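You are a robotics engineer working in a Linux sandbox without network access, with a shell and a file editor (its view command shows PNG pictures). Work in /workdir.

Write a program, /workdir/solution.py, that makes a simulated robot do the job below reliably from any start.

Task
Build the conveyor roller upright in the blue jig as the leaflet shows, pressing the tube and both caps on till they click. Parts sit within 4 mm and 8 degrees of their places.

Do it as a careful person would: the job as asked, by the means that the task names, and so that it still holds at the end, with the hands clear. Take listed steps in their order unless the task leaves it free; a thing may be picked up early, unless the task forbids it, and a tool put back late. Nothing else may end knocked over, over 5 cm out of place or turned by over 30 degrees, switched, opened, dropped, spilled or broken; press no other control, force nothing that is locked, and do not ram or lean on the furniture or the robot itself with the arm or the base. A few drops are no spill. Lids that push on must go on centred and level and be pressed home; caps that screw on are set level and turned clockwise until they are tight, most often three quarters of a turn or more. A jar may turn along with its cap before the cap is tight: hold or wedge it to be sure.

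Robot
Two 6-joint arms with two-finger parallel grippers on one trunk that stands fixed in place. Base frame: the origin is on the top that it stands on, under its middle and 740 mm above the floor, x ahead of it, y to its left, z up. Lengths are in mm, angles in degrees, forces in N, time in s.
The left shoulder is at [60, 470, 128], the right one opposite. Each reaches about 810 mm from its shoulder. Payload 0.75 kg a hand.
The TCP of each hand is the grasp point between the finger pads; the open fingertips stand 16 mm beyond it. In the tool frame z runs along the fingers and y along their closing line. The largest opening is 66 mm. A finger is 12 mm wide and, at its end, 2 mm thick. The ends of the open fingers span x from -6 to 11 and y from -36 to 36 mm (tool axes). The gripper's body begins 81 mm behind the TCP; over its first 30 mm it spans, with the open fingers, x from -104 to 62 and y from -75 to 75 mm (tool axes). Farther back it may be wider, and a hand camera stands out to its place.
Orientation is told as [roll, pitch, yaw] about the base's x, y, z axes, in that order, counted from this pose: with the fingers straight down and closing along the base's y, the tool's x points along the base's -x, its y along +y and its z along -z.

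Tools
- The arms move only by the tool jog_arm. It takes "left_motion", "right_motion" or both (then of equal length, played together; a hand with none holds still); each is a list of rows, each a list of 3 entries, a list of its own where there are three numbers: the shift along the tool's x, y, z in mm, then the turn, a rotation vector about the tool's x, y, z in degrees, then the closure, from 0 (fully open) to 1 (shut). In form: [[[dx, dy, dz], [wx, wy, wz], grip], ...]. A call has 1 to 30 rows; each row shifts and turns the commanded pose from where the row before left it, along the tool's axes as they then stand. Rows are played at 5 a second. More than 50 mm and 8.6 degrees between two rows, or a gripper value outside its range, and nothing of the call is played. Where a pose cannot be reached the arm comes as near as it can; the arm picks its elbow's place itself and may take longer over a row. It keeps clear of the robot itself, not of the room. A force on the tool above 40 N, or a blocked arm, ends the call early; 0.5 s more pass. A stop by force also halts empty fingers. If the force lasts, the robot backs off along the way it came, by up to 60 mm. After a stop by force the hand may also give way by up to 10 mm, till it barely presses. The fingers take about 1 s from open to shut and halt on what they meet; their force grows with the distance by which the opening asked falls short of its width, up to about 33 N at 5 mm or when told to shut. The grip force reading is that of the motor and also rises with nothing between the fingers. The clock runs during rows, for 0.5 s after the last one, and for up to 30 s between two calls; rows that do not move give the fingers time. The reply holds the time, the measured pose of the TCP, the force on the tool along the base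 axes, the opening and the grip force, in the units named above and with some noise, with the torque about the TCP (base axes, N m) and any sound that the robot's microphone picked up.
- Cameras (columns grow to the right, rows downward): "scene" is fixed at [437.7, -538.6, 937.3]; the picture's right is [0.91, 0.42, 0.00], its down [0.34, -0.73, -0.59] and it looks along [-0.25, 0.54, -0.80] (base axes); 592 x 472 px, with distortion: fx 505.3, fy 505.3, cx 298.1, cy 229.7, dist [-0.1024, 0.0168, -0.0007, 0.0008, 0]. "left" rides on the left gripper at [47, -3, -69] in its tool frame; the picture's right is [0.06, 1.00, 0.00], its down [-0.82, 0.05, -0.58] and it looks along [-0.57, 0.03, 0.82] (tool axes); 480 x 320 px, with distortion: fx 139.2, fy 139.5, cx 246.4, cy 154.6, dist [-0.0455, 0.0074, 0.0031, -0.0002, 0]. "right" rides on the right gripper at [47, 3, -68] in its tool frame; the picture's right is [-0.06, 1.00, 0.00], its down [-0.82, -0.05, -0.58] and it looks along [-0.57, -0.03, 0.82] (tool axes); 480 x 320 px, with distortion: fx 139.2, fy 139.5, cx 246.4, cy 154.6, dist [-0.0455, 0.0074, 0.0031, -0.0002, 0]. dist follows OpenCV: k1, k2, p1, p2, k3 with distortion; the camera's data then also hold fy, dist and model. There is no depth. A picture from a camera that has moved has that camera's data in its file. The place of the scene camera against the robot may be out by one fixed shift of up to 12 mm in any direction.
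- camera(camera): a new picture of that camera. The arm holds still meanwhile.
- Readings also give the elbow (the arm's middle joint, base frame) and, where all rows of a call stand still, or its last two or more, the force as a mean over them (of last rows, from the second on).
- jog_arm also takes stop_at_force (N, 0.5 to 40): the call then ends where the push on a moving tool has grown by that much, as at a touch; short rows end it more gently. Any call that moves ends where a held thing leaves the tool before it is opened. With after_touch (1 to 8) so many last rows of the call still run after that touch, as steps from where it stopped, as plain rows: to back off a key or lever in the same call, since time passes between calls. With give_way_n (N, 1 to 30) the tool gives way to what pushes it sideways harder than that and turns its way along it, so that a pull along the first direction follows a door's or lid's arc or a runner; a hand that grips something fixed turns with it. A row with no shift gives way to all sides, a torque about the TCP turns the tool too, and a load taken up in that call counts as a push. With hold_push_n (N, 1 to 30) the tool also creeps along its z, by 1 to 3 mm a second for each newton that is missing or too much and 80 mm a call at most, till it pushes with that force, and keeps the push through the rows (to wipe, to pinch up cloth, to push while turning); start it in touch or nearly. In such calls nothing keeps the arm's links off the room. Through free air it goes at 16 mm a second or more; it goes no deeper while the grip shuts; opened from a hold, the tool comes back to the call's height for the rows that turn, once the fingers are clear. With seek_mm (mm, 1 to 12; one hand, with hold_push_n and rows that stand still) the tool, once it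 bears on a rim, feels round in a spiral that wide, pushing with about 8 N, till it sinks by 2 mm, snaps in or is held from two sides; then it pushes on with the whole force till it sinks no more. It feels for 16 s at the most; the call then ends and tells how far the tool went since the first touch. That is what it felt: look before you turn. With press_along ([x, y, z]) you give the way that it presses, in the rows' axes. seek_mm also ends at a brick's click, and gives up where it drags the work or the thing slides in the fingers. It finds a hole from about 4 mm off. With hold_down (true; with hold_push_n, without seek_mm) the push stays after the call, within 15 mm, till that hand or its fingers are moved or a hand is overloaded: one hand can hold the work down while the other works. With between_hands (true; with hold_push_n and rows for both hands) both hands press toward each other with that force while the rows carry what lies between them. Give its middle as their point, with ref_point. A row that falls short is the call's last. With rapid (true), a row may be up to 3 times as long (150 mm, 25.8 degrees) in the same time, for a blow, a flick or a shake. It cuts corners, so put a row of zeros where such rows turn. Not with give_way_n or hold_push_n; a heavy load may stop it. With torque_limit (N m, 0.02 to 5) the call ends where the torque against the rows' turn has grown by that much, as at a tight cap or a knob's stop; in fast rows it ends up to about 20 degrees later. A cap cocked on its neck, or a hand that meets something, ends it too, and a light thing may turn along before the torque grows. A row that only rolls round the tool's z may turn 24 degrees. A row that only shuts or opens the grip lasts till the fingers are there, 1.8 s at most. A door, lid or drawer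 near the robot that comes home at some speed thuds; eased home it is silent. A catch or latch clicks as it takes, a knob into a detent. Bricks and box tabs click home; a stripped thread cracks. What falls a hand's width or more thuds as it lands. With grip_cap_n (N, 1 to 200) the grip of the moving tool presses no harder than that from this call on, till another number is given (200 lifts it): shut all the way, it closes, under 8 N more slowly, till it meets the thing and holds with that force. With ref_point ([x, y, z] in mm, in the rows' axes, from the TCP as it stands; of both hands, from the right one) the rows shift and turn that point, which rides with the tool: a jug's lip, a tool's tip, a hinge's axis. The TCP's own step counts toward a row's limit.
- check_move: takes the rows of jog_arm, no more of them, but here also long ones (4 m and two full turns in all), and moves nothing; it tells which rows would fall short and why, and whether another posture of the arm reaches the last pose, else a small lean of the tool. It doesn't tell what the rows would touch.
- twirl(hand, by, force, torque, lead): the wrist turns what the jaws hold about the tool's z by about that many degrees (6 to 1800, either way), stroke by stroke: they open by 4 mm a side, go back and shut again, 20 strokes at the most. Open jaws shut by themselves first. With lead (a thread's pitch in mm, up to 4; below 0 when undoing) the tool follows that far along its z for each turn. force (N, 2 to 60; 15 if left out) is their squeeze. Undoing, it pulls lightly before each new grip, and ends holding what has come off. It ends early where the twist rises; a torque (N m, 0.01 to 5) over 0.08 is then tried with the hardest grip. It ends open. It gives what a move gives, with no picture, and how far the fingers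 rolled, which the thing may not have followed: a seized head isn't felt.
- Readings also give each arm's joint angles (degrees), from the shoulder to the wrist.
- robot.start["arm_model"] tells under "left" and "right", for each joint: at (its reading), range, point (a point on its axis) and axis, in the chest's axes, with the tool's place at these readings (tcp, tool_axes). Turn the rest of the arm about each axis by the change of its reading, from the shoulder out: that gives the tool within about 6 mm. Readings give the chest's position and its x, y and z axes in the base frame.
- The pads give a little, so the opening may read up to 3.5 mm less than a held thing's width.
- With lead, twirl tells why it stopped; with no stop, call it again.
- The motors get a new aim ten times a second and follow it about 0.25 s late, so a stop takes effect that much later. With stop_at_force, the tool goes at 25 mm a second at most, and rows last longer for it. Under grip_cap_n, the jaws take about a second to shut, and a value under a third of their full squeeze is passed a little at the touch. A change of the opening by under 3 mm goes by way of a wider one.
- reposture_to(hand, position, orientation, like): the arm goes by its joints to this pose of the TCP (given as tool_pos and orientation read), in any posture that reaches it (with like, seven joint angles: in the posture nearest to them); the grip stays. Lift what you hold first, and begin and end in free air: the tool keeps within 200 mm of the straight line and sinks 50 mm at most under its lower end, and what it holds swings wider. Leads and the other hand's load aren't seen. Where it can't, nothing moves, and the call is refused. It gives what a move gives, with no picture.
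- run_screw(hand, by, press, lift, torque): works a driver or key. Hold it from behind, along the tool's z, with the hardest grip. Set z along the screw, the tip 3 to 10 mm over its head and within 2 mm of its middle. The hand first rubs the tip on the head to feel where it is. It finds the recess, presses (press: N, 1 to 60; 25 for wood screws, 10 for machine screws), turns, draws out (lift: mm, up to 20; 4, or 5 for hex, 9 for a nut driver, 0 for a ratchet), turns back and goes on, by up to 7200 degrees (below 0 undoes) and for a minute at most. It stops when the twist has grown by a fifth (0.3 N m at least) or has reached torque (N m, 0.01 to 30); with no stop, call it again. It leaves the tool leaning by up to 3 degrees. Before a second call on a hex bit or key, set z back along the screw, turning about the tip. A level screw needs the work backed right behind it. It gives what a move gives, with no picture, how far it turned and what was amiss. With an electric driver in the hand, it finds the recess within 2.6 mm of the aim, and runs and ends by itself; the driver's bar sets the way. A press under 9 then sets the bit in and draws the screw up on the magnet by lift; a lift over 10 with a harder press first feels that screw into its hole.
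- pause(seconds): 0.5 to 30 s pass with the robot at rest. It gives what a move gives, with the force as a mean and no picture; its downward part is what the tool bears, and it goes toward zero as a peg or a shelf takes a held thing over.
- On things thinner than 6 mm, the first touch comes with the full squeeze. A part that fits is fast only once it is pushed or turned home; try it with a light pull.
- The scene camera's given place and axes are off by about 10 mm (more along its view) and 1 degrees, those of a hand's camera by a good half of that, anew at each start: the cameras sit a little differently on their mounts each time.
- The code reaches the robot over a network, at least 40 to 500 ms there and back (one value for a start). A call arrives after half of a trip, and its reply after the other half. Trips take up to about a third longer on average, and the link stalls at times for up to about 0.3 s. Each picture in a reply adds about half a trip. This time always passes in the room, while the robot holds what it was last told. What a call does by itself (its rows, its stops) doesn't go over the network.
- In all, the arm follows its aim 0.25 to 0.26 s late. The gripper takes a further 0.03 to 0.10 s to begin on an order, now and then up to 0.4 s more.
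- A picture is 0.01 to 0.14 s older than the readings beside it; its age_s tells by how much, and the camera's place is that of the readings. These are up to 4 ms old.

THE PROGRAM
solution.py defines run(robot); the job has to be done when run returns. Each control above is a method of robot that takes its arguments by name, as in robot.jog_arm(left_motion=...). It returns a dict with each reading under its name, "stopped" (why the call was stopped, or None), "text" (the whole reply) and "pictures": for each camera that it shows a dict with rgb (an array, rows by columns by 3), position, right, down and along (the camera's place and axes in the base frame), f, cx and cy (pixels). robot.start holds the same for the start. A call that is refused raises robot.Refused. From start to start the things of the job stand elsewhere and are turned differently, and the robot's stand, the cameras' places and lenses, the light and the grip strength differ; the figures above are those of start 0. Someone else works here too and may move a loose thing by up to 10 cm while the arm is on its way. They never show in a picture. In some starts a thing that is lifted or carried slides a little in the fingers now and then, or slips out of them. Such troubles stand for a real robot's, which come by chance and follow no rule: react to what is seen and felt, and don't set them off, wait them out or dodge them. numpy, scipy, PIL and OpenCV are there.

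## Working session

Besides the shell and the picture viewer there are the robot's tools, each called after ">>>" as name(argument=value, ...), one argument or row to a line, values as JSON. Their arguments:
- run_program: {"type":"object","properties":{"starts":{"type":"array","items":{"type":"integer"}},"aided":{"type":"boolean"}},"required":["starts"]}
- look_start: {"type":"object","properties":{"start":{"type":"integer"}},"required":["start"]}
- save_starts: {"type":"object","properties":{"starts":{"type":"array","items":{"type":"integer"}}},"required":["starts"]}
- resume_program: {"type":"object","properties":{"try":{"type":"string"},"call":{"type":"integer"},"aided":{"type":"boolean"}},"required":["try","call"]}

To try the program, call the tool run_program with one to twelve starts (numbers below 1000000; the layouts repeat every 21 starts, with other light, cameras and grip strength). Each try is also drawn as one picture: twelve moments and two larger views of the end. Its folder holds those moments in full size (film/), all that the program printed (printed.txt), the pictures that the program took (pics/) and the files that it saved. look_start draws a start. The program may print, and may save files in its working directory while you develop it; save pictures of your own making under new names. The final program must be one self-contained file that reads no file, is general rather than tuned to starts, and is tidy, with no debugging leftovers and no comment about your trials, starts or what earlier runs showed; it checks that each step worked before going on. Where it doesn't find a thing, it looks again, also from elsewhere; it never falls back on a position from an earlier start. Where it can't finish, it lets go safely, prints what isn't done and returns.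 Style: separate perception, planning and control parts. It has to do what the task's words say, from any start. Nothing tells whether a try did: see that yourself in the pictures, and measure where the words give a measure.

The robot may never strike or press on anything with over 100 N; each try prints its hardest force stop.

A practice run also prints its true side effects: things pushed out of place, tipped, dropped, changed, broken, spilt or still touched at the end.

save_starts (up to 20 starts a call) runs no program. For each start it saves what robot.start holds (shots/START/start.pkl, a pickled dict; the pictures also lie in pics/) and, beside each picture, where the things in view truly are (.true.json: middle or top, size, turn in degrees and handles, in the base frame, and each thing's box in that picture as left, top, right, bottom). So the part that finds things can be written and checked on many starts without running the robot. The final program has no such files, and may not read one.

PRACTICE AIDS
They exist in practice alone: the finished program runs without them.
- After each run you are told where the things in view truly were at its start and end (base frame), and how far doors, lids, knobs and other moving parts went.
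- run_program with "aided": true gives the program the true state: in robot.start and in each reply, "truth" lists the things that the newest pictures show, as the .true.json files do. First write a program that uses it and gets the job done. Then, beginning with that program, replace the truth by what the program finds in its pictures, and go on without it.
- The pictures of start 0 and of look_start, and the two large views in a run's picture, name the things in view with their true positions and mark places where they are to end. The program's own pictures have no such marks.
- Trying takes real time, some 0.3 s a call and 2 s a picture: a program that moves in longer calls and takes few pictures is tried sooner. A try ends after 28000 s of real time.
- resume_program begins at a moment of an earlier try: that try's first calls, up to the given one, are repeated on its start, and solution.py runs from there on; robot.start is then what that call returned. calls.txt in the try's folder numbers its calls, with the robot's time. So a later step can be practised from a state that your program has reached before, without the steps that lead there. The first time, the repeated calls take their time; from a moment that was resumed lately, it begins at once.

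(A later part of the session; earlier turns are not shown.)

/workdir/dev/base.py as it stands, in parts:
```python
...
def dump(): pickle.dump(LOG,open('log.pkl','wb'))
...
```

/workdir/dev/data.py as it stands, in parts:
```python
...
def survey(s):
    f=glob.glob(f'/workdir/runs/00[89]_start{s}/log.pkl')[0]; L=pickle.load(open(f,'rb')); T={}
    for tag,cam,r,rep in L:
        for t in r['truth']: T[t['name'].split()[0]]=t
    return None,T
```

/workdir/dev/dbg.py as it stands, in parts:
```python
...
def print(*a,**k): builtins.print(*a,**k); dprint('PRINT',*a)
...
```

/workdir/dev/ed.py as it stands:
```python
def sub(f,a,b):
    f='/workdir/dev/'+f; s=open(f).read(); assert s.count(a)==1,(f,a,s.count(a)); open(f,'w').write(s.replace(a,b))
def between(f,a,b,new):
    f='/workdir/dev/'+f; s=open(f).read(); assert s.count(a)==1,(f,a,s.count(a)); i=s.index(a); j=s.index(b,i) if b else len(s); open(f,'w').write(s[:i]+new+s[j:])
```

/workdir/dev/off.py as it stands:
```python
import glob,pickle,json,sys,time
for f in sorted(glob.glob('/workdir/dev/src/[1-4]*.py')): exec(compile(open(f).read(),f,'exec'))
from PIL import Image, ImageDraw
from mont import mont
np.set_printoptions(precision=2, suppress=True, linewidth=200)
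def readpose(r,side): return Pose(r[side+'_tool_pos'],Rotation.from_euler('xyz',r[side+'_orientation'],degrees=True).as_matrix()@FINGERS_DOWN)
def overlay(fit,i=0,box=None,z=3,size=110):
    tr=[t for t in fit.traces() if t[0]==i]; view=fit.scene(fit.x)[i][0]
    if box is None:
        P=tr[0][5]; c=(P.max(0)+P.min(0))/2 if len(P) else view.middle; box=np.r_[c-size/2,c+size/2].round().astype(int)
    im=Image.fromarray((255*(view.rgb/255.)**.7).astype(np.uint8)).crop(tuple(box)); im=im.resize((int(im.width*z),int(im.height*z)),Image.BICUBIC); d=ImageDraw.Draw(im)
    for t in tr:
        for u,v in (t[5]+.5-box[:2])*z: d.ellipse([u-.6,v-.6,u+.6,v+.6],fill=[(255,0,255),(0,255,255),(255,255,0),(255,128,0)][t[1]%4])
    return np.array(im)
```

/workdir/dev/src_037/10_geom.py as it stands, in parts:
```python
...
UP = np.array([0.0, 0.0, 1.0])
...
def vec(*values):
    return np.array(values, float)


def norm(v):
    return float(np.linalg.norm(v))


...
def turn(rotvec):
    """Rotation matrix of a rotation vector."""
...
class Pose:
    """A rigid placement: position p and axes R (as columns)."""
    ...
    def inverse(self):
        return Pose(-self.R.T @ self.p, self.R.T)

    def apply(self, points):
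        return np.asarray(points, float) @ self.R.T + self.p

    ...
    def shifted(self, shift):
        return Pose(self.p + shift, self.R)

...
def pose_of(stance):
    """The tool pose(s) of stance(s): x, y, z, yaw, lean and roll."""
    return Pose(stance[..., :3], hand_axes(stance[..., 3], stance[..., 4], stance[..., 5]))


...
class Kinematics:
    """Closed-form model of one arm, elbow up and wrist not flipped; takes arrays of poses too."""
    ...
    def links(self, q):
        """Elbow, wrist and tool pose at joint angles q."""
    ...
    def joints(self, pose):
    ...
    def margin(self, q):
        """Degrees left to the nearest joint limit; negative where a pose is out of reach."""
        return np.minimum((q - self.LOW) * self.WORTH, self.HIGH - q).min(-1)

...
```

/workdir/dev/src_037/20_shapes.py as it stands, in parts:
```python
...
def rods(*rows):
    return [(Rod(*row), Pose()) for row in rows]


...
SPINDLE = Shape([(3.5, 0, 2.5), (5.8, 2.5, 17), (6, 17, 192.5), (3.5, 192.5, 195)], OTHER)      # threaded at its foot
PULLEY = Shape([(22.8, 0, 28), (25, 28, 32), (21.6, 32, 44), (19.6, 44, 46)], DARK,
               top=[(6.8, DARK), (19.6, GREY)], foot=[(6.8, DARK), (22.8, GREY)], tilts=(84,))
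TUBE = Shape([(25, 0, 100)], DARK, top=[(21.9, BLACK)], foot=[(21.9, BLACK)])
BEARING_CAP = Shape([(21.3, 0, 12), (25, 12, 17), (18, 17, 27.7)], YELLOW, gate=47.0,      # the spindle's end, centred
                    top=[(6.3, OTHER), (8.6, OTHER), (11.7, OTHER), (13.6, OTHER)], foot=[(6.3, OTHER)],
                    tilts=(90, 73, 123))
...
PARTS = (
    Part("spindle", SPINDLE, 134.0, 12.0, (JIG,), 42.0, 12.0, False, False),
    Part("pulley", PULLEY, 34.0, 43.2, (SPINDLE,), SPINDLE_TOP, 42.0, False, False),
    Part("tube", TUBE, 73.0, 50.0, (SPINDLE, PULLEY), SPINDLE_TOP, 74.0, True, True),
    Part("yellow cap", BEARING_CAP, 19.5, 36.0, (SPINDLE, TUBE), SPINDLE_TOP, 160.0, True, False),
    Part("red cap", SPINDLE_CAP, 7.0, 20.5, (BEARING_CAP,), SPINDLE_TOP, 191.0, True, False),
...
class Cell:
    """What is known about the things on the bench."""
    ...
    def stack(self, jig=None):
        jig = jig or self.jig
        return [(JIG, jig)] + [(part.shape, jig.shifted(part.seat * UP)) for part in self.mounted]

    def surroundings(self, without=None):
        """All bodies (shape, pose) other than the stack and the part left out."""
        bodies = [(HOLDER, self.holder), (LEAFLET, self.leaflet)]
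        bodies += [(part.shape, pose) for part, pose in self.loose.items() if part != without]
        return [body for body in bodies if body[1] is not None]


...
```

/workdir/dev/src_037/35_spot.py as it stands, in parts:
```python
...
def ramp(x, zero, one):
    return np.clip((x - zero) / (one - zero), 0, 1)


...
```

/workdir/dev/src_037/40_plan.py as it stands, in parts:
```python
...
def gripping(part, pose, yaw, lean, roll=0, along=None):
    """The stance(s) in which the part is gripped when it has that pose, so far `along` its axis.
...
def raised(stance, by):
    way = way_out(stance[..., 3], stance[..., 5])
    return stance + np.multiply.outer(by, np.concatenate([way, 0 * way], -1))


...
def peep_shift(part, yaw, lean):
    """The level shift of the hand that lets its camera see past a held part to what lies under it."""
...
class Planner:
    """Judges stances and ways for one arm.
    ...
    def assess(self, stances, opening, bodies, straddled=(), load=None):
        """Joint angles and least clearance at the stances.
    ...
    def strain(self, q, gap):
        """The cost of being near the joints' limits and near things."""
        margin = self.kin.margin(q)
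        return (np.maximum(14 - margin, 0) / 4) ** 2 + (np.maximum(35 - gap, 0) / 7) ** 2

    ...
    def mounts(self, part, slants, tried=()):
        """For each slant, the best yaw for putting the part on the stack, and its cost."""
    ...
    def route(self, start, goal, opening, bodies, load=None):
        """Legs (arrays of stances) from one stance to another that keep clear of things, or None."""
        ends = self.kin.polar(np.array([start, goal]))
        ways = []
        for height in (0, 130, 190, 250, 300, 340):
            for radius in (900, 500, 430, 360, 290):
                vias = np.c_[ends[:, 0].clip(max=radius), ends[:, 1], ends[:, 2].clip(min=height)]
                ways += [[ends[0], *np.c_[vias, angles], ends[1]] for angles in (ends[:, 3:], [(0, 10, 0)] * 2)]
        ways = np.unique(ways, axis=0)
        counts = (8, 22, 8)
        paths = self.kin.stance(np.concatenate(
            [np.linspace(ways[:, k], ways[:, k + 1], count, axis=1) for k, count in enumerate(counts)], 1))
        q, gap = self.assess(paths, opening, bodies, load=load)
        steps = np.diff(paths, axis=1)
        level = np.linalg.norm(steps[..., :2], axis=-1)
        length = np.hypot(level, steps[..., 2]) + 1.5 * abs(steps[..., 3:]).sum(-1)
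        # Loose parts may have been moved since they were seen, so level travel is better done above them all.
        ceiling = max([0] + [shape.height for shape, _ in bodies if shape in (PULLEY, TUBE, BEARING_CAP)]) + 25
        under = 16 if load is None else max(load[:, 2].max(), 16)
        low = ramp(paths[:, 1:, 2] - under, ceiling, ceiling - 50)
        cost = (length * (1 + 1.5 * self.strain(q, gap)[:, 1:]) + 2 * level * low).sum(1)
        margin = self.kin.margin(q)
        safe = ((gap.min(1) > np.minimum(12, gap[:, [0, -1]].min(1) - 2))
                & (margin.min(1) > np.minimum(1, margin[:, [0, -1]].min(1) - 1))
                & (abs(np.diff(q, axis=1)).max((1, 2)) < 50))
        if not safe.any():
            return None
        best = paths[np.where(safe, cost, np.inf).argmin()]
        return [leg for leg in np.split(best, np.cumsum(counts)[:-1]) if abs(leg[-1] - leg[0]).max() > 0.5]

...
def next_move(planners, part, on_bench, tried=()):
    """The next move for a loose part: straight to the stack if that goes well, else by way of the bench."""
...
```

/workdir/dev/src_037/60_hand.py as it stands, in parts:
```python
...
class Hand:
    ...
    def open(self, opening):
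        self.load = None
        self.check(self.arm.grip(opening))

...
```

```bash
cd /workdir/dev; cat data.py; cat > t40.py <<'EOF'
from data import *
LAY=pickle.load(open('layouts.pkl','rb'))
NAMES=dict(zip(PARTS,('steel','black','roller','yellow','red')))
st=pickle.load(open('/workdir/shots/0/start.pkl','rb'))
KIN={s:Kinematics(st['arm_model'][s],vec(0,0,128)) for s in('left','right')}
def other(side):
    k=KIN[side]; e,w,t=k.links(k.joints(pose_of(k.stance(vec(290,0,330,0,0,0))))); return rods((k.shoulder,e,35),(e,w,35),(w,t.p-90*t.axis,100))
def cell_of(s):
    _,T=survey(s); c=Cell(); c.jig=Pose(*LAY[s]['jig']); t=T['leaflet']; c.leaflet=Pose([*t['centre'][:2],0],turn(t['yaw']*UP))
    c.holder=Pose([*T['steel']['centre'][:2],0],LAY[s]['steel'][1])
    for p,n in NAMES.items(): c.loose[p]=Pose([*T[n]['centre'][:2],T[n]['foot_top_z'][0]])
    return c
import os
def cases():
    if os.path.exists('cases.pkl'): return pickle.load(open('cases.pkl','rb'))
    out={}
    for s in range(21):
        c=cell_of(s); PL=[Planner(a,KIN[a],Pose(),other(b),c) for a,b in(('left','right'),('right','left'))]
        for part in PARTS:
            m=next_move(PL,part,lambda p:p[:,0]<400)
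            if m and m.direct:
                P=PL[m.side=='right']; sl=m.stance[4]; y,cost=P.mounts(part,[sl]); g=gripping(part,c.jig.shifted((part.entry+28)*UP),y[0],sl); g[:3]+=peep_shift(part,y[0],sl)
                out[s,part.name]=(m.side,m.stance,g)
            del c.loose[part]; c.mounted.append(part)
    pickle.dump(out,open('cases.pkl','wb')); return out
if __name__=='__main__':
    C=cases(); S={p.name:[] for p in PARTS}
    for s in range(21):
        c=cell_of(s); PL=[Planner(a,KIN[a],Pose(),other(b),c) for a,b in(('left','right'),('right','left'))]; o=f'{s:2d}'
        for part in PARTS:
            pose=c.loose.pop(part)
            if (s,part.name) in C:
                side,stance,g=C[s,part.name]; P=PL[side=='right']; load=(pose_of(stance).inverse()@pose).apply(part.shape.hull); b=c.surroundings()+c.stack()
                t0=time.time(); r=P.route(raised(stance,95 if part.shape is SPINDLE else 45),g,part.width,b,load); dt=time.time()-t0
                path=np.vstack(r); q,gap=P.assess(path,part.width,b,load=load); d=np.diff(path,axis=0); L=np.maximum(np.linalg.norm(d[:,:3],axis=1),4*abs(d[:,3:]).max(1))
                h=np.array([pose_of(x).apply(load)[:,2].min() for x in path]); h=(h[1:]+h[:-1])/2
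                S[part.name].append((L.sum(),(L*h).sum()/L.sum(),L[h>150].sum(),gap.min(),P.kin.margin(q).min(),len(r),dt))
                o+=f" | d{norm((stance[:3]-c.jig.p)[:2]):3.0f} L{L.sum():4.0f} hi{L[h>150].sum():4.0f} g{gap.min():2.0f} m{P.kin.margin(q).min():2.0f} n{len(r)}"
            else: o+=' | relay'
            c.mounted.append(part)
        print(o)
    for k,v in S.items(): print(k,np.mean(v,0),'min',np.min(v,0)[3:5])
EOF
timeout 550 python t40.py
```

```text
from off import *
def survey(s):
    f=glob.glob(f'/workdir/runs/00[89]_start{s}/log.pkl')[0]; L=pickle.load(open(f,'rb')); T={}
    for tag,cam,r,rep in L:
        for t in r['truth']: T[t['name'].split()[0]]=t
    return None,T
 0 | d304 L 407 hi   0 g28 m10 n3 | d321 L 481 hi 352 g28 m 7 n3 | d218 L 350 hi 210 g28 m 7 n2 | d102 L 368 hi 275 g28 m27 n3 | d294 L 526 hi 345 g28 m 9 n3
 1 | d313 L 449 hi   0 g28 m13 n3 | d132 L 388 hi 271 g32 m20 n3 | d188 L 346 hi 153 g30 m14 n3 | d230 L 328 hi 219 g31 m15 n2 | d192 L 327 hi 222 g29 m27 n2
 2 | d307 L 443 hi   0 g28 m13 n3 | d142 L 335 hi 224 g31 m20 n2 | d269 L 323 hi 157 g28 m16 n2 | d169 L 447 hi 353 g31 m20 n3 | d104 L 542 hi 438 g28 m17 n2
 3 | d304 L 440 hi   0 g28 m13 n3 | d136 L 386 hi 270 g31 m10 n3 | d145 L 388 hi 271 g28 m13 n3 | d144 L 256 hi 150 g29 m12 n2 | d298 L 438 hi 334 g29 m13 n2
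 4 | d308 L 444 hi   0 g28 m13 n3 | d230 L 399 hi 266 g30 m23 n3 | d115 L 340 hi 221 g31 m14 n3 | d304 L 364 hi 189 g32 m13 n2 | d116 L 422 hi 318 g30 m23 n2
 5 | d300 L 436 hi   0 g28 m13 n3 | d329 L 457 hi 308 g31 m14 n3 | d186 L 337 hi 148 g31 m14 n3 | d413 L 484 hi 256 g29 m 8 n2 | d130 L 423 hi 261 g28 m26 n3
 6 | d310 L 446 hi   0 g28 m13 n3 | d118 L 372 hi 255 g32 m20 n3 | d152 L 302 hi 168 g29 m14 n3 | d357 L 452 hi 224 g32 m10 n3 | d136 L 310 hi 206 g30 m22 n2
 7 | d307 L 429 hi   0 g28 m18 n3 | d211 L 317 hi 199 g30 m24 n2 | d251 L 430 hi 175 g31 m16 n3 | d376 L 423 hi 167 g22 m 8 n1 | d131 L 362 hi 257 g29 m28 n2
 8 | d306 L 420 hi   0 g28 m14 n3 | d158 L 403 hi 287 g30 m11 n3 | d167 L 323 hi 195 g28 m13 n3 | d181 L 336 hi 214 g28 m10 n3 | d240 L 364 hi 224 g28 m14 n3
 9 | d310 L 446 hi   0 g28 m13 n3 | d155 L 314 hi 203 g30 m23 n2 | d142 L 280 hi 153 g31 m15 n3 | d214 L 356 hi 247 g27 m24 n2 | d300 L 707 hi 577 g27 m10 n2
10 | d306 L 408 hi   0 g28 m10 n3 | d235 L 488 hi 372 g28 m 6 n3 | d201 L 354 hi 216 g28 m12 n2 | d279 L 430 hi 285 g28 m13 n3 | d182 L 323 hi 208 g28 m14 n3
11 | d304 L 419 hi   0 g28 m15 n3 | d204 L 363 hi 242 g28 m12 n3 | d223 L 342 hi 192 g28 m13 n2 | d313 L 504 hi 395 g31 m13 n3 | d136 L 292 hi 180 g28 m15 n3
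12 | d305 L 426 hi   0 g28 m18 n3 | d271 L 370 hi 246 g31 m20 n2 | d341 L 391 hi 193 g30 m18 n2 | d148 L 338 hi 241 g29 m27 n2 | d126 L 243 hi 139 g29 m28 n2
13 | d307 L 404 hi   0 g28 m13 n3 | d225 L 371 hi 254 g28 m13 n3 | d213 L 391 hi 297 g29 m11 n2 | d192 L 462 hi 368 g31 m12 n3 | d228 L 370 hi 243 g28 m14 n3
14 | d303 L 406 hi   0 g28 m11 n3 | d216 L 376 hi 237 g28 m13 n3 | d111 L 360 hi 244 g31 m11 n3 | d194 L 351 hi 231 g28 m12 n3 | d101 L 271 hi 168 g28 m18 n3
15 | d311 L 447 hi   0 g28 m13 n3 | d153 L 391 hi 274 g31 m20 n3 | d245 L 313 hi 155 g28 m14 n2 | d144 L 420 hi 326 g32 m20 n3 | d168 L 297 hi 192 g29 m26 n2
16 | d309 L 445 hi   0 g28 m13 n3 | d232 L 483 hi 366 g32 m20 n3 | d167 L 309 hi 171 g30 m15 n3 | d402 L 498 hi 374 g28 m12 n2 | d299 L 495 hi 383 g30 m19 n2
17 | d303 L 400 hi   0 g28 m14 n3 | d367 L 524 hi 390 g28 m 8 n3 | d117 L 362 hi 245 g30 m11 n3 | d264 L 463 hi 367 g30 m11 n2 | d211 L 373 hi 242 g28 m14 n3
18 | d308 L 444 hi   0 g28 m13 n3 | d144 L 280 hi 169 g31 m18 n2 | d281 L 347 hi 175 g30 m12 n2 | d167 L 346 hi 249 g31 m24 n2 | d162 L 291 hi 186 g29 m26 n2
19 | d305 L 441 hi   0 g28 m13 n3 | d150 L 410 hi 293 g33 m14 n3 | d164 L 320 hi 141 g31 m14 n3 | d347 L 424 hi 303 g29 m10 n2 | d110 L 542 hi 438 g27 m23 n2
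20 | d309 L 445 hi   0 g28 m13 n3 | d112 L 394 hi 284 g29 m25 n2 | d200 L 354 hi 156 g30 m14 n3 | d204 L 267 hi 134 g30 m16 n2 | d326 L 414 hi 225 g30 m13 n2
spindle [430.69 137.75   0.    28.27  13.12   3.     0.29] min [28.    9.77]
pulley [395.47 181.88 274.51  30.09  16.11   2.71   0.41] min [28.    6.15]
tube [345.89 159.12 192.16  29.47  13.52   2.62   0.17] min [28.    7.36]
yellow cap [396.08 173.25 265.09  29.45  15.26   2.38   0.37] min [22.14  8.14]
red cap [396.66 173.97 275.53  28.53  19.06   2.38   0.2 ] min [26.57  9.36]
```

```bash
cd /workdir/dev; python - <<'EOF'
from ed import *
sub('src/40_plan.py','''                ways += [[ends[0], *np.c_[vias, angles], ends[1]] for angles in (ends[:, 3:], [(0, 10, 0)] * 2)]
        ways = np.unique(ways, axis=0)
        counts = (8, 22, 8)
''','''                ways += [[ends[0], *np.c_[vias, angles], ends[1]] for angles in (ends[:, 3:], [(0, 10, 0)] * 2)]
        for via in np.linspace(*ends, 9)[:-1] if load is not None else ():      # ways that go up late
            for height in ends[0, 2] + vec(0, 20, 50, 80):
                ways += [[ends[0], np.r_[via[:2], height, angles], np.r_[via[:2], ends[1, 2], angles], ends[1]]
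                         for angles in (via[3:], ends[1, 3:])]
        ways = np.unique(ways, axis=0)
        counts = (14, 22, 12)
''')
sub('src/40_plan.py','''        under = 16 if load is None else max(load[:, 2].max(), 16)
        low = ramp(paths[:, 1:, 2] - under, ceiling, ceiling - 50)
        cost = (length * (1 + 1.5 * self.strain(q, gap)[:, 1:]) + 2 * level * low).sum(1)
''','''        lowest = paths[:, 1:, 2] - (16 if load is None else max(load[:, 2].max(), 16))
        fall = 0 if load is None else np.maximum(lowest, 0) / 120      # a load is safer the less far it could fall
        cost = (length * (1 + fall ** 2 + 1.5 * self.strain(q, gap)[:, 1:]) + 2 * level * ramp(lowest, ceiling, ceiling - 50)).sum(1)
''')
EOF
timeout 550 python t40.py
```

```text
 0 | d304 L 337 hi   0 g28 m10 n2 | d321 L 481 hi 352 g28 m 7 n3 | d218 L 373 hi 179 g28 m 7 n3 | d102 L 311 hi 203 g28 m28 n3 | d294 L 716 hi 229 g28 m 9 n3
 1 | d313 L 356 hi   0 g28 m17 n2 | d132 L 314 hi 206 g23 m23 n3 | d188 L 346 hi 153 g30 m14 n3 | d230 L 297 hi 150 g31 m19 n2 | d192 L 294 hi 152 g25 m27 n2
 2 | d307 L 350 hi   0 g28 m17 n2 | d142 L 366 hi 142 g29 m23 n3 | d269 L 322 hi 122 g26 m16 n2 | d169 L 349 hi 217 g29 m24 n3 | d104 L 517 hi 206 g26 m17 n3
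 3 | d304 L 356 hi   0 g28 m14 n2 | d136 L 357 hi 193 g28 m10 n3 | d145 L 316 hi 173 g28 m13 n3 | d144 L 228 hi 111 g27 m11 n2 | d298 L 396 hi 223 g27 m13 n2
 4 | d308 L 351 hi   0 g28 m17 n2 | d230 L 371 hi 192 g27 m23 n3 | d115 L 322 hi 168 g29 m14 n3 | d304 L 340 hi 140 g31 m16 n1 | d116 L 362 hi 259 g28 m23 n2
 5 | d300 L 343 hi   0 g28 m17 n2 | d329 L 389 hi 169 g28 m17 n2 | d186 L 305 hi 125 g31 m13 n3 | d413 L 454 hi 180 g29 m12 n1 | d130 L 423 hi 261 g28 m26 n3
 6 | d310 L 353 hi   0 g28 m17 n2 | d118 L 316 hi 202 g28 m23 n3 | d152 L 326 hi 146 g27 m14 n3 | d357 L 397 hi 160 g32 m10 n1 | d136 L 267 hi 164 g28 m27 n2
 7 | d307 L 344 hi   0 g28 m18 n2 | d211 L 289 hi 141 g26 m24 n2 | d251 L 389 hi 145 g31 m16 n3 | d376 L 423 hi 167 g22 m 8 n1 | d131 L 386 hi 200 g30 m29 n3
 8 | d306 L 341 hi   0 g28 m14 n2 | d158 L 309 hi 182 g26 m11 n3 | d167 L 310 hi 175 g28 m13 n2 | d181 L 336 hi 214 g28 m10 n3 | d240 L 341 hi 183 g28 m14 n2
 9 | d310 L 353 hi   0 g28 m17 n2 | d155 L 299 hi 154 g26 m23 n3 | d142 L 308 hi 137 g31 m15 n3 | d214 L 322 hi 171 g23 m24 n2 | d300 L 570 hi 320 g26 m10 n2
10 | d306 L 338 hi   0 g28 m10 n2 | d235 L 372 hi 224 g28 m 6 n2 | d201 L 369 hi 179 g28 m12 n3 | d279 L 410 hi 245 g28 m13 n2 | d182 L 303 hi 171 g21 m14 n3
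11 | d304 L 339 hi   0 g28 m15 n2 | d204 L 339 hi 196 g28 m12 n3 | d223 L 342 hi 192 g28 m13 n2 | d313 L 363 hi 157 g30 m13 n1 | d136 L 292 hi 180 g28 m15 n3
12 | d305 L 341 hi   0 g28 m18 n2 | d271 L 336 hi 165 g30 m24 n2 | d341 L 380 hi 154 g29 m18 n1 | d148 L 295 hi 194 g22 m27 n2 | d126 L 243 hi 140 g29 m28 n2
13 | d307 L 340 hi   0 g28 m13 n2 | d225 L 351 hi 218 g28 m13 n3 | d213 L 353 hi 142 g30 m11 n3 | d192 L 353 hi 218 g28 m12 n2 | d228 L 345 hi 204 g25 m14 n3
14 | d303 L 336 hi   0 g28 m11 n2 | d216 L 339 hi 183 g28 m11 n3 | d111 L 296 hi 175 g27 m11 n3 | d194 L 351 hi 231 g28 m12 n3 | d101 L 268 hi 158 g28 m18 n3
15 | d311 L 354 hi   0 g28 m17 n2 | d153 L 331 hi 209 g23 m23 n3 | d245 L 293 hi 122 g27 m15 n1 | d144 L 328 hi 227 g25 m24 n3 | d168 L 268 hi 135 g25 m27 n2
16 | d309 L 356 hi   0 g28 m17 n3 | d232 L 386 hi 206 g23 m23 n3 | d167 L 332 hi 147 g30 m15 n3 | d402 L 444 hi 179 g24 m12 n1 | d299 L 440 hi 322 g29 m21 n2
17 | d303 L 336 hi   0 g28 m14 n2 | d367 L 479 hi 267 g22 m 8 n3 | d117 L 316 hi 200 g28 m11 n3 | d264 L 375 hi 209 g22 m11 n2 | d211 L 330 hi 192 g22 m14 n3
18 | d308 L 351 hi   0 g28 m17 n2 | d144 L 248 hi 138 g27 m23 n2 | d281 L 321 hi 133 g28 m16 n1 | d167 L 303 hi 202 g27 m24 n2 | d162 L 263 hi 132 g25 m27 n2
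19 | d305 L 348 hi   0 g28 m17 n2 | d150 L 328 hi 219 g27 m17 n3 | d164 L 320 hi 141 g31 m14 n3 | d347 L 378 hi 157 g28 m10 n1 | d110 L 513 hi 208 g23 m23 n3
20 | d309 L 352 hi   0 g28 m17 n2 | d112 L 349 hi 138 g25 m25 n3 | d200 L 354 hi 156 g30 m14 n3 | d204 L 267 hi 134 g30 m16 n2 | d326 L 379 hi 153 g28 m17 n1
spindle [346.39  98.14   0.    28.27  15.38   2.05   1.21] min [28.    9.77]
pulley [350.02 157.96 195.03  26.56  17.46   2.76   1.41] min [21.85  6.15]
tube [333.02 145.81 155.43  28.76  13.71   2.57   0.61] min [26.5   7.36]
yellow cap [348.78 153.53 184.08  27.19  16.18   1.9    1.2 ] min [21.89  8.14]
red cap [376.84 153.41 199.54  26.47  19.72   2.43   0.65] min [21.16  9.36]
```

```bash
cd /workdir/dev; python - <<'EOF'
from ed import *
between('src/40_plan.py','''        # Loose parts may have been moved since they were seen''','''        margin = self.kin.margin(q)
        safe =''','''        # Loose parts may have been moved since they were seen, so level travel is better done above them all.
        # A load is better carried no higher than that, for it has less far to fall.
        ceiling = max([0] + [shape.height for shape, _ in bodies if shape in (PULLEY, TUBE, BEARING_CAP)]) + 25
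        above = paths[:, 1:, 2] - (16 if load is None else max(load[:, 2].max(), 16)) - ceiling
        fall = 1 if load is None else 1 + np.maximum(above, 0) / 70
        cost = (length * fall * (1 + 1.5 * self.strain(q, gap)[:, 1:]) + 3 * level * ramp(above, 0, -50)).sum(1)
''')
EOF
timeout 550 python t40.py
```

```text
 0 | d304 L 407 hi   0 g28 m10 n3 | d321 L 481 hi 352 g28 m 7 n3 | d218 L 350 hi 210 g28 m 7 n2 | d102 L 311 hi 203 g28 m28 n3 | d294 L 680 hi 273 g28 m 9 n3
 1 | d313 L 449 hi   0 g28 m13 n3 | d132 L 388 hi 278 g32 m20 n3 | d188 L 346 hi 153 g30 m14 n3 | d230 L 297 hi 150 g31 m19 n2 | d192 L 327 hi 223 g29 m27 n2
 2 | d307 L 443 hi   0 g28 m13 n3 | d142 L 323 hi 171 g31 m23 n3 | d269 L 323 hi 157 g28 m16 n2 | d169 L 349 hi 217 g29 m24 n3 | d104 L 517 hi 206 g26 m17 n3
 3 | d304 L 440 hi   0 g28 m13 n3 | d136 L 331 hi 218 g28 m10 n3 | d145 L 330 hi 211 g28 m13 n2 | d144 L 256 hi 142 g30 m12 n2 | d298 L 396 hi 223 g27 m13 n2
 4 | d308 L 444 hi   0 g28 m13 n3 | d230 L 399 hi 266 g30 m23 n3 | d115 L 322 hi 168 g29 m14 n3 | d304 L 364 hi 189 g32 m13 n2 | d116 L 391 hi 193 g30 m22 n3
 5 | d300 L 436 hi   0 g28 m13 n3 | d329 L 457 hi 308 g31 m14 n3 | d186 L 305 hi 125 g31 m13 n3 | d413 L 484 hi 256 g29 m 8 n2 | d130 L 423 hi 261 g28 m26 n3
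 6 | d310 L 446 hi   0 g28 m13 n3 | d118 L 372 hi 262 g32 m20 n3 | d152 L 296 hi 143 g30 m14 n3 | d357 L 452 hi 224 g32 m10 n3 | d136 L 267 hi 164 g28 m27 n2
 7 | d307 L 429 hi   0 g28 m18 n3 | d211 L 317 hi 199 g30 m24 n2 | d251 L 389 hi 145 g31 m16 n3 | d376 L 423 hi 167 g22 m 8 n1 | d131 L 386 hi 200 g30 m29 n3
 8 | d306 L 420 hi   0 g28 m14 n3 | d158 L 326 hi 211 g28 m11 n3 | d167 L 321 hi 177 g28 m13 n3 | d181 L 336 hi 214 g28 m10 n3 | d240 L 364 hi 224 g28 m14 n3
 9 | d310 L 446 hi   0 g28 m13 n3 | d155 L 317 hi 195 g29 m23 n3 | d142 L 308 hi 137 g31 m15 n3 | d214 L 356 hi 255 g27 m24 n2 | d300 L 570 hi 320 g26 m10 n2
10 | d306 L 408 hi   0 g28 m10 n3 | d235 L 385 hi 238 g28 m 6 n3 | d201 L 369 hi 179 g28 m12 n3 | d279 L 430 hi 285 g28 m13 n3 | d182 L 323 hi 208 g28 m14 n3
11 | d304 L 419 hi   0 g28 m15 n3 | d204 L 363 hi 242 g28 m12 n3 | d223 L 342 hi 192 g28 m13 n2 | d313 L 444 hi 258 g31 m13 n3 | d136 L 292 hi 180 g28 m15 n3
12 | d305 L 426 hi   0 g28 m18 n3 | d271 L 336 hi 165 g30 m24 n2 | d341 L 450 hi 120 g31 m18 n3 | d148 L 327 hi 211 g31 m27 n3 | d126 L 243 hi 140 g29 m28 n2
13 | d307 L 404 hi   0 g28 m13 n3 | d225 L 371 hi 254 g28 m13 n3 | d213 L 353 hi 142 g30 m11 n3 | d192 L 365 hi 241 g28 m12 n3 | d228 L 370 hi 243 g28 m14 n3
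14 | d303 L 406 hi   0 g28 m11 n3 | d216 L 376 hi 245 g28 m13 n3 | d111 L 360 hi 250 g31 m11 n3 | d194 L 351 hi 231 g28 m12 n3 | d101 L 269 hi 165 g28 m18 n3
15 | d311 L 447 hi   0 g28 m13 n3 | d153 L 321 hi 193 g30 m23 n3 | d245 L 373 hi 162 g31 m15 n3 | d144 L 338 hi 222 g28 m24 n3 | d168 L 297 hi 194 g29 m26 n2
16 | d309 L 445 hi   0 g28 m13 n3 | d232 L 416 hi 283 g26 m23 n3 | d167 L 332 hi 147 g30 m15 n3 | d402 L 474 hi 252 g26 m 9 n2 | d299 L 440 hi 322 g29 m21 n2
17 | d303 L 400 hi   0 g28 m14 n3 | d367 L 487 hi 302 g28 m 8 n3 | d117 L 362 hi 252 g30 m11 n3 | d264 L 414 hi 305 g26 m11 n2 | d211 L 373 hi 242 g28 m14 n3
18 | d308 L 444 hi   0 g28 m13 n3 | d144 L 288 hi 170 g32 m23 n3 | d281 L 383 hi 113 g31 m16 n3 | d167 L 346 hi 242 g31 m24 n2 | d162 L 291 hi 187 g29 m26 n2
19 | d305 L 441 hi   0 g28 m13 n3 | d150 L 410 hi 299 g33 m14 n3 | d164 L 320 hi 141 g31 m14 n3 | d347 L 394 hi 227 g28 m10 n2 | d110 L 513 hi 208 g23 m23 n3
20 | d309 L 445 hi   0 g28 m13 n3 | d112 L 390 hi 183 g31 m22 n3 | d200 L 354 hi 156 g30 m14 n3 | d204 L 267 hi 134 g30 m16 n2 | d326 L 414 hi 225 g30 m13 n2
spindle [430.69 137.75   0.    28.27  13.12   3.     1.67] min [28.    9.77]
pulley [373.96 170.81 239.79  29.57  16.84   2.9    1.95] min [26.49  6.15]
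tube [347.01 149.03 165.76  29.69  13.71   2.81   0.86] min [28.    7.36]
yellow cap [370.39 162.23 220.18  28.71  15.77   2.43   1.7 ] min [22.14  8.14]
red cap [387.85 159.01 219.01  27.98  19.43   2.57   0.92] min [23.2   9.36]
```

```bash
cd /workdir/dev; python - <<'EOF'
from ed import *
sub('src/40_plan.py','1 + np.maximum(above, 0) / 70','1 + (np.maximum(above, 0) / 60) ** 2')
EOF
timeout 550 python t40.py
```

```text
 0 | d304 L 407 hi   0 g28 m10 n3 | d321 L 481 hi 352 g28 m 7 n3 | d218 L 350 hi 210 g28 m 7 n2 | d102 L 311 hi 203 g28 m28 n3 | d294 L 680 hi 273 g28 m 9 n3
 1 | d313 L 449 hi   0 g28 m13 n3 | d132 L 330 hi 214 g28 m23 n3 | d188 L 346 hi 153 g30 m14 n3 | d230 L 297 hi 150 g31 m19 n2 | d192 L 327 hi 223 g29 m27 n2
 2 | d307 L 443 hi   0 g28 m13 n3 | d142 L 323 hi 171 g31 m23 n3 | d269 L 323 hi 157 g28 m16 n2 | d169 L 349 hi 217 g29 m24 n3 | d104 L 517 hi 206 g26 m17 n3
 3 | d304 L 440 hi   0 g28 m13 n3 | d136 L 331 hi 218 g28 m10 n3 | d145 L 316 hi 173 g28 m13 n3 | d144 L 256 hi 142 g30 m12 n2 | d298 L 396 hi 223 g27 m13 n2
 4 | d308 L 444 hi   0 g28 m13 n3 | d230 L 399 hi 266 g30 m23 n3 | d115 L 322 hi 168 g29 m14 n3 | d304 L 364 hi 189 g32 m13 n2 | d116 L 372 hi 217 g28 m23 n3
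 5 | d300 L 436 hi   0 g28 m13 n3 | d329 L 417 hi 283 g31 m17 n2 | d186 L 305 hi 125 g31 m13 n3 | d413 L 484 hi 256 g29 m 8 n2 | d130 L 423 hi 261 g28 m26 n3
 6 | d310 L 446 hi   0 g28 m13 n3 | d118 L 316 hi 202 g28 m23 n3 | d152 L 296 hi 143 g30 m14 n3 | d357 L 452 hi 224 g32 m10 n3 | d136 L 267 hi 164 g28 m27 n2
 7 | d307 L 441 hi   0 g28 m13 n3 | d211 L 334 hi 169 g31 m24 n3 | d251 L 430 hi 175 g31 m16 n3 | d376 L 423 hi 167 g22 m 8 n1 | d131 L 386 hi 200 g30 m29 n3
 8 | d306 L 420 hi   0 g28 m14 n3 | d158 L 326 hi 211 g28 m11 n3 | d167 L 321 hi 177 g28 m13 n3 | d181 L 336 hi 214 g28 m10 n3 | d240 L 364 hi 224 g28 m14 n3
 9 | d310 L 446 hi   0 g28 m13 n3 | d155 L 317 hi 195 g29 m23 n3 | d142 L 308 hi 137 g31 m15 n3 | d214 L 356 hi 255 g27 m24 n2 | d300 L 570 hi 320 g26 m10 n2
10 | d306 L 408 hi   0 g28 m10 n3 | d235 L 385 hi 238 g28 m 6 n3 | d201 L 369 hi 179 g28 m12 n3 | d279 L 430 hi 285 g28 m13 n3 | d182 L 323 hi 208 g28 m14 n3
11 | d304 L 419 hi   0 g28 m15 n3 | d204 L 363 hi 242 g28 m12 n3 | d223 L 342 hi 192 g28 m13 n2 | d313 L 409 hi 223 g31 m13 n2 | d136 L 292 hi 180 g28 m15 n3
12 | d305 L 426 hi   0 g28 m18 n3 | d271 L 336 hi 165 g30 m24 n2 | d341 L 450 hi 120 g31 m18 n3 | d148 L 317 hi 191 g30 m27 n3 | d126 L 243 hi 140 g29 m28 n2
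13 | d307 L 404 hi   0 g28 m13 n3 | d225 L 351 hi 218 g28 m13 n3 | d213 L 353 hi 142 g30 m11 n3 | d192 L 362 hi 202 g29 m12 n3 | d228 L 370 hi 243 g28 m14 n3
14 | d303 L 406 hi   0 g28 m11 n3 | d216 L 339 hi 183 g28 m11 n3 | d111 L 328 hi 201 g28 m11 n3 | d194 L 351 hi 231 g28 m12 n3 | d101 L 269 hi 165 g28 m18 n3
15 | d311 L 447 hi   0 g28 m13 n3 | d153 L 321 hi 193 g30 m23 n3 | d245 L 373 hi 162 g31 m15 n3 | d144 L 338 hi 222 g28 m24 n3 | d168 L 297 hi 194 g29 m26 n2
16 | d309 L 445 hi   0 g28 m13 n3 | d232 L 393 hi 189 g30 m23 n3 | d167 L 332 hi 147 g30 m15 n3 | d402 L 474 hi 252 g26 m 9 n2 | d299 L 440 hi 322 g29 m21 n2
17 | d303 L 400 hi   0 g28 m14 n3 | d367 L 487 hi 302 g28 m 8 n3 | d117 L 311 hi 200 g28 m11 n2 | d264 L 414 hi 305 g26 m11 n2 | d211 L 373 hi 242 g28 m14 n3
18 | d308 L 444 hi   0 g28 m13 n3 | d144 L 288 hi 170 g32 m23 n3 | d281 L 383 hi 113 g31 m16 n3 | d167 L 303 hi 202 g27 m24 n2 | d162 L 291 hi 187 g29 m26 n2
19 | d305 L 441 hi   0 g28 m13 n3 | d150 L 328 hi 219 g27 m17 n3 | d164 L 320 hi 141 g31 m14 n3 | d347 L 394 hi 227 g28 m10 n2 | d110 L 513 hi 208 g23 m23 n3
20 | d309 L 445 hi   0 g28 m13 n3 | d112 L 317 hi 184 g31 m25 n3 | d200 L 354 hi 156 g30 m14 n3 | d204 L 267 hi 134 g30 m16 n2 | d326 L 414 hi 225 g30 m13 n2
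spindle [431.25 137.87   0.    28.27  12.86   3.     1.78] min [28.    9.77]
pulley [356.25 165.54 218.32  29.12  17.43   2.9    1.94] min [26.68  6.15]
tube [344.3  146.41 160.52  29.47  13.72   2.81   0.91] min [28.    7.36]
yellow cap [366.06 160.21 213.79  28.53  15.77   2.38   1.76] min [22.14  8.14]
red cap [386.95 159.2  220.15  27.89  19.48   2.57   0.95] min [23.2   9.36]
```

```bash
cd /workdir/dev; sed -n '/def route/,/return \[leg/p' src/40_plan.py; ./mk.sh dbg.py; cat mk.sh
```

```text
    def route(self, start, goal, opening, bodies, load=None):
        """Legs (arrays of stances) from one stance to another that keep clear of things, or None."""
        ends = self.kin.polar(np.array([start, goal]))
        ways = []
        for height in (0, 130, 190, 250, 300, 340):
            for radius in (900, 500, 430, 360, 290):
                vias = np.c_[ends[:, 0].clip(max=radius), ends[:, 1], ends[:, 2].clip(min=height)]
                ways += [[ends[0], *np.c_[vias, angles], ends[1]] for angles in (ends[:, 3:], [(0, 10, 0)] * 2)]
        for via in np.linspace(*ends, 9)[:-1] if load is not None else ():      # ways that go up late
            for height in ends[0, 2] + vec(0, 20, 50, 80):
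                ways += [[ends[0], np.r_[via[:2], height, angles], np.r_[via[:2], ends[1, 2], angles], ends[1]]
                         for angles in (via[3:], ends[1, 3:])]
        ways = np.unique(ways, axis=0)
        counts = (14, 22, 12)
        paths = self.kin.stance(np.concatenate(
            [np.linspace(ways[:, k], ways[:, k + 1], count, axis=1) for k, count in enumerate(counts)], 1))
        q, gap = self.assess(paths, opening, bodies, load=load)
        steps = np.diff(paths, axis=1)
        level = np.linalg.norm(steps[..., :2], axis=-1)
        length = np.hypot(level, steps[..., 2]) + 1.5 * abs(steps[..., 3:]).sum(-1)
        # Loose parts may have been moved since they were seen, so level travel is better done above them all.
        # A load is better carried no higher than that, for it has less far to fall.
        ceiling = max([0] + [shape.height for shape, _ in bodies if shape in (PULLEY, TUBE, BEARING_CAP)]) + 25
        above = paths[:, 1:, 2] - (16 if load is None else max(load[:, 2].max(), 16)) - ceiling
        fall = 1 if load is None else 1 + (np.maximum(above, 0) / 60) ** 2
        cost = (length * fall * (1 + 1.5 * self.strain(q, gap)[:, 1:]) + 3 * level * ramp(above, 0, -50)).sum(1)
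        margin = self.kin.margin(q)
        safe = ((gap.min(1) > np.minimum(12, gap[:, [0, -1]].min(1) - 2))
                & (margin.min(1) > np.minimum(1, margin[:, [0, -1]].min(1) - 1))
                & (abs(np.diff(q, axis=1)).max((1, 2)) < 50))
        if not safe.any():
            return None
        best = paths[np.where(safe, cost, np.inf).argmin()]
        return [leg for leg in np.split(best, np.cumsum(counts)[:-1]) if abs(leg[-1] - leg[0]).max() > 0.5]
2363 ../solution.py
#!/bin/sh
cd /workdir/dev; cat src/*.py "$@" > ../solution.py; python -m pyflakes ../solution.py 2>/dev/null; python -c "compile(open('../solution.py').read(),'s','exec')"; wc -l ../solution.py
```

>>> run_program(
  starts=[81,82,83,84,85,86,87,88,89,90,91,92],
  aided=true,
)

```text
start 81: the program ran to its end; ended at 352 s after 284 calls; force stops 0; side effects: none; picture: runs/039_start81/film.png
truly, at the start (base frame, mm): steel spindle middle [488.0, 375.0, 104.0], turned -135.0 degrees; black drive pulley middle [372.0, 173.0, 23.0], turned -167.0 degrees; roller tube middle [154.0, -65.0, 50.0], turned 21.0 degrees; yellow bearing cap middle [86.0, 127.0, 14.0], turned 71.0 degrees; leaflet middle [512.0, 49.0, 133.0], turned -125.0 degrees
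truly, at the end (base frame, mm): steel spindle middle [237.0, 202.0, 110.0], turned 179.0 degrees; roller tube middle [237.0, 202.0, 124.0], turned 40.0 degrees; yellow bearing cap middle [237.0, 202.0, 174.0], turned 84.0 degrees; red spindle cap middle [237.0, 202.0, 201.0], turned 166.0 degrees
The roller is built.

start 82: the program ran to its end; ended at 358 s after 297 calls; force stops 0; side effects: none; picture: runs/039_start82/film.png
truly, at the start (base frame, mm): steel spindle middle [488.0, 375.0, 104.0], turned -135.0 degrees; black drive pulley middle [110.0, 287.0, 23.0], turned -15.0 degrees; roller tube middle [164.0, 59.0, 50.0], turned 66.0 degrees; red spindle cap middle [311.0, 281.0, 10.0], turned 146.0 degrees
truly, at the end (base frame, mm): steel spindle middle [237.0, 201.0, 110.0], turned 178.0 degrees; black drive pulley middle [237.0, 201.0, 65.0], turned -3.0 degrees; roller tube middle [237.0, 201.0, 124.0], turned 97.0 degrees; yellow bearing cap middle [237.0, 201.0, 174.0], turned 135.0 degrees; red spindle cap middle [237.0, 201.0, 201.0], turned 56.0 degrees
The roller is built.

start 83: the program ran to its end; ended at 333 s after 277 calls; force stops 0; side effects: none; picture: runs/039_start83/film.png
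truly, at the start (base frame, mm): steel spindle middle [488.0, 375.0, 104.0], turned -135.0 degrees; black drive pulley middle [179.0, 107.0, 23.0], turned -109.0 degrees; roller tube middle [88.0, 68.0, 50.0], turned -135.0 degrees; yellow bearing cap middle [274.0, 4.0, 14.0], turned -30.0 degrees; red spindle cap middle [549.0, 277.0, 10.0], turned 33.0 degrees
truly, at the end (base frame, mm): steel spindle middle [237.0, 201.0, 110.0], turned 179.0 degrees; black drive pulley middle [236.0, 201.0, 65.0], turned -45.0 degrees; roller tube middle [236.0, 201.0, 124.0], turned -104.0 degrees; yellow bearing cap middle [236.0, 201.0, 174.0], turned -31.0 degrees; red spindle cap middle [237.0, 201.0, 201.0], turned -13.0 degrees
The roller is built.

start 84: the program ran to its end; ended at 433 s after 316 calls; force stops 0; side effects: none; picture: runs/039_start84/film.png
truly, at the start (base frame, mm): steel spindle middle [20.0, -260.0, 104.0], turned 90.0 degrees; black drive pulley middle [198.0, -257.0, 23.0], turned 83.0 degrees; roller tube middle [184.0, -149.0, 50.0], turned 144.0 degrees; yellow bearing cap middle [143.0, 116.0, 14.0], turned 69.0 degrees; red spindle cap middle [94.0, -254.0, 10.0], turned 130.0 degrees
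truly, at the end (base frame, mm): steel spindle middle [75.0, 40.0, 110.0], turned 61.0 degrees; black drive pulley middle [76.0, 40.0, 65.0], turned 142.0 degrees; roller tube middle [76.0, 40.0, 124.0], turned -178.0 degrees; yellow bearing cap middle [76.0, 40.0, 174.0], turned 103.0 degrees; red spindle cap middle [75.0, 40.0, 201.0], turned -139.0 degrees
The roller is built.

start 85: the program ran to its end; ended at 438 s after 280 calls; force stops 0; side effects: none; picture: runs/039_start85/film.png
truly, at the start (base frame, mm): steel spindle middle [488.0, 375.0, 104.0], turned -135.0 degrees; black drive pulley middle [244.0, 333.0, 23.0], turned -147.0 degrees; roller tube middle [89.0, 80.0, 50.0], turned -128.0 degrees; yellow bearing cap middle [182.0, -23.0, 14.0], turned 94.0 degrees; red spindle cap middle [404.0, 279.0, 10.0], turned -70.0 degrees; leaflet middle [396.0, -26.0, 133.0], turned -134.0 degrees
truly, at the end (base frame, mm): steel spindle middle [237.0, 202.0, 110.0], turned 180.0 degrees; black drive pulley middle [237.0, 202.0, 65.0], turned 178.0 degrees; roller tube middle [237.0, 202.0, 124.0], turned -94.0 degrees; yellow bearing cap middle [237.0, 202.0, 174.0], turned 125.0 degrees; red spindle cap middle [237.0, 202.0, 201.0], turned -100.0 degrees
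The roller is built.

start 86: the program ran to its end; ended at 368 s after 304 calls; force stops 0; side effects: none; picture: runs/039_start86/film.png
truly, at the start (base frame, mm): steel spindle middle [488.0, 375.0, 104.0], turned -135.0 degrees; black drive pulley middle [185.0, 75.0, 23.0], turned -127.0 degrees; roller tube middle [150.0, -49.0, 50.0], turned 97.0 degrees; yellow bearing cap middle [69.0, 237.0, 14.0], turned -40.0 degrees; red spindle cap middle [137.0, 185.0, 10.0], turned 6.0 degrees; leaflet middle [441.0, 64.0, 133.0], turned -148.0 degrees
truly, at the end (base frame, mm): steel spindle middle [236.0, 202.0, 110.0], turned 178.0 degrees; black drive pulley middle [236.0, 202.0, 65.0], turned -75.0 degrees; roller tube middle [236.0, 202.0, 124.0], turned 92.0 degrees; yellow bearing cap middle [236.0, 202.0, 174.0], turned -14.0 degrees; red spindle cap middle [236.0, 202.0, 201.0], turned 104.0 degrees
Trying again: the tube left the fingers.
The roller is built.

start 87: the program ran to its end; ended at 340 s after 300 calls; force stops 0; side effects: none; picture: runs/039_start87/film.png
truly, at the start (base frame, mm): steel spindle middle [304.0, -276.0, 104.0], turned 135.0 degrees; black drive pulley middle [155.0, -160.0, 23.0], turned -156.0 degrees; roller tube middle [37.0, -134.0, 50.0], turned -92.0 degrees; yellow bearing cap middle [232.0, 77.0, 14.0], turned -42.0 degrees; red spindle cap middle [402.0, -149.0, 10.0], turned -14.0 degrees
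truly, at the end (base frame, mm): steel spindle middle [131.0, -25.0, 110.0], turned 163.0 degrees; black drive pulley middle [130.0, -25.0, 65.0], turned 177.0 degrees; roller tube middle [130.0, -25.0, 124.0], turned -108.0 degrees; yellow bearing cap middle [130.0, -25.0, 174.0], turned -42.0 degrees; red spindle cap middle [131.0, -25.0, 201.0], turned 16.0 degrees
The roller is built.

start 88: the program ran to its end; ended at 462 s after 334 calls; force stops 0; side effects: none; picture: runs/039_start88/film.png
truly, at the start (base frame, mm): steel spindle middle [488.0, 375.0, 104.0], turned -135.0 degrees; black drive pulley middle [404.0, 356.0, 23.0], turned -106.0 degrees; roller tube middle [317.0, 281.0, 50.0], turned -1.0 degrees; yellow bearing cap middle [150.0, -88.0, 14.0], turned 149.0 degrees; red spindle cap middle [164.0, 116.0, 10.0], turned 71.0 degrees
truly, at the end (base frame, mm): steel spindle middle [237.0, 202.0, 110.0], turned 180.0 degrees; black drive pulley middle [237.0, 201.0, 65.0], turned -164.0 degrees; roller tube middle [237.0, 201.0, 124.0], turned -47.0 degrees; yellow bearing cap middle [237.0, 201.0, 174.0], turned 149.0 degrees; red spindle cap middle [237.0, 202.0, 201.0], turned 39.0 degrees
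Trying again: the camera doesn't show what was expected.
Trying again: the red cap isn't where it was.
The roller is built.

start 89: the program ran to its end; ended at 372 s after 288 calls; force stops 0; side effects: none; picture: runs/039_start89/film.png
truly, at the start (base frame, mm): steel spindle middle [488.0, 375.0, 104.0], turned -135.0 degrees; black drive pulley middle [561.0, 285.0, 23.0], turned 26.0 degrees; roller tube middle [142.0, 50.0, 50.0], turned 138.0 degrees; yellow bearing cap middle [34.0, -152.0, 14.0], turned 59.0 degrees; red spindle cap middle [210.0, 329.0, 10.0], turned -132.0 degrees; leaflet middle [322.0, -19.0, 133.0], turned -129.0 degrees
truly, at the end (base frame, mm): steel spindle middle [237.0, 202.0, 110.0], turned 180.0 degrees; black drive pulley middle [237.0, 202.0, 65.0], turned -22.0 degrees; roller tube middle [237.0, 202.0, 124.0], turned 153.0 degrees; yellow bearing cap middle [237.0, 202.0, 174.0], turned 105.0 degrees; red spindle cap middle [237.0, 202.0, 201.0], turned 152.0 degrees
The roller is built.

start 90: the program ran to its end; ended at 365 s after 313 calls; force stops 0; side effects: none; picture: runs/039_start90/film.png
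truly, at the start (base frame, mm): steel spindle middle [488.0, 375.0, 104.0], turned -135.0 degrees; black drive pulley middle [250.0, 319.0, 23.0], turned -23.0 degrees; roller tube middle [106.0, 121.0, 50.0], turned -108.0 degrees; yellow bearing cap middle [50.0, -103.0, 14.0], turned -10.0 degrees; red spindle cap middle [367.0, 216.0, 10.0], turned 69.0 degrees; leaflet middle [485.0, 46.0, 133.0], turned -137.0 degrees
truly, at the end (base frame, mm): steel spindle middle [237.0, 201.0, 110.0], turned -138.0 degrees; black drive pulley middle [237.0, 201.0, 65.0], turned -36.0 degrees; roller tube middle [237.0, 201.0, 124.0], turned -73.0 degrees; yellow bearing cap middle [237.0, 201.0, 174.0], turned -55.0 degrees; red spindle cap middle [237.0, 201.0, 201.0], turned 41.0 degrees
Trying again: the camera doesn't show what was expected.
Trying again: the fingers can't get down to the yellow cap.
The roller is built.

start 91: the program ran to its end; ended at 488 s after 289 calls; force stops 0; side effects: none; picture: runs/039_start91/film.png
truly, at the start (base frame, mm): steel spindle middle [488.0, 445.0, 104.0], turned -135.0 degrees; black drive pulley middle [431.0, 349.0, 23.0], turned 53.0 degrees; roller tube middle [51.0, 106.0, 50.0], turned -136.0 degrees; yellow bearing cap middle [67.0, -59.0, 14.0], turned -142.0 degrees; red spindle cap middle [354.0, 220.0, 10.0], turned -132.0 degrees
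truly, at the end (base frame, mm): steel spindle middle [237.0, 272.0, 110.0], turned 179.0 degrees; black drive pulley middle [237.0, 273.0, 65.0], turned 23.0 degrees; roller tube middle [237.0, 273.0, 124.0], turned -106.0 degrees; yellow bearing cap middle [237.0, 273.0, 174.0], turned -173.0 degrees; red spindle cap middle [237.0, 272.0, 201.0], turned -172.0 degrees
Trying again: the fingers can't get down to the yellow cap.
The roller is built.

start 92: the program ran to its end; ended at 467 s after 336 calls; force stops 0; side effects: none; picture: runs/039_start92/film.png
truly, at the start (base frame, mm): steel spindle middle [70.0, -310.0, 104.0], turned 90.0 degrees; black drive pulley middle [159.0, -162.0, 23.0], turned -141.0 degrees; roller tube middle [247.0, 108.0, 50.0], turned 150.0 degrees; yellow bearing cap middle [43.0, 154.0, 14.0], turned 66.0 degrees; red spindle cap middle [120.0, -248.0, 10.0], turned -102.0 degrees
truly, at the end (base frame, mm): steel spindle middle [125.0, -10.0, 110.0], turned 91.0 degrees; black drive pulley middle [125.0, -10.0, 65.0], turned -30.0 degrees; roller tube middle [125.0, -10.0, 124.0], turned 135.0 degrees; yellow bearing cap middle [125.0, -10.0, 174.0], turned -172.0 degrees; red spindle cap middle [125.0, -10.0, 201.0], turned -87.0 degrees
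A latch is open; pressing the tube again.
The roller is built.
```

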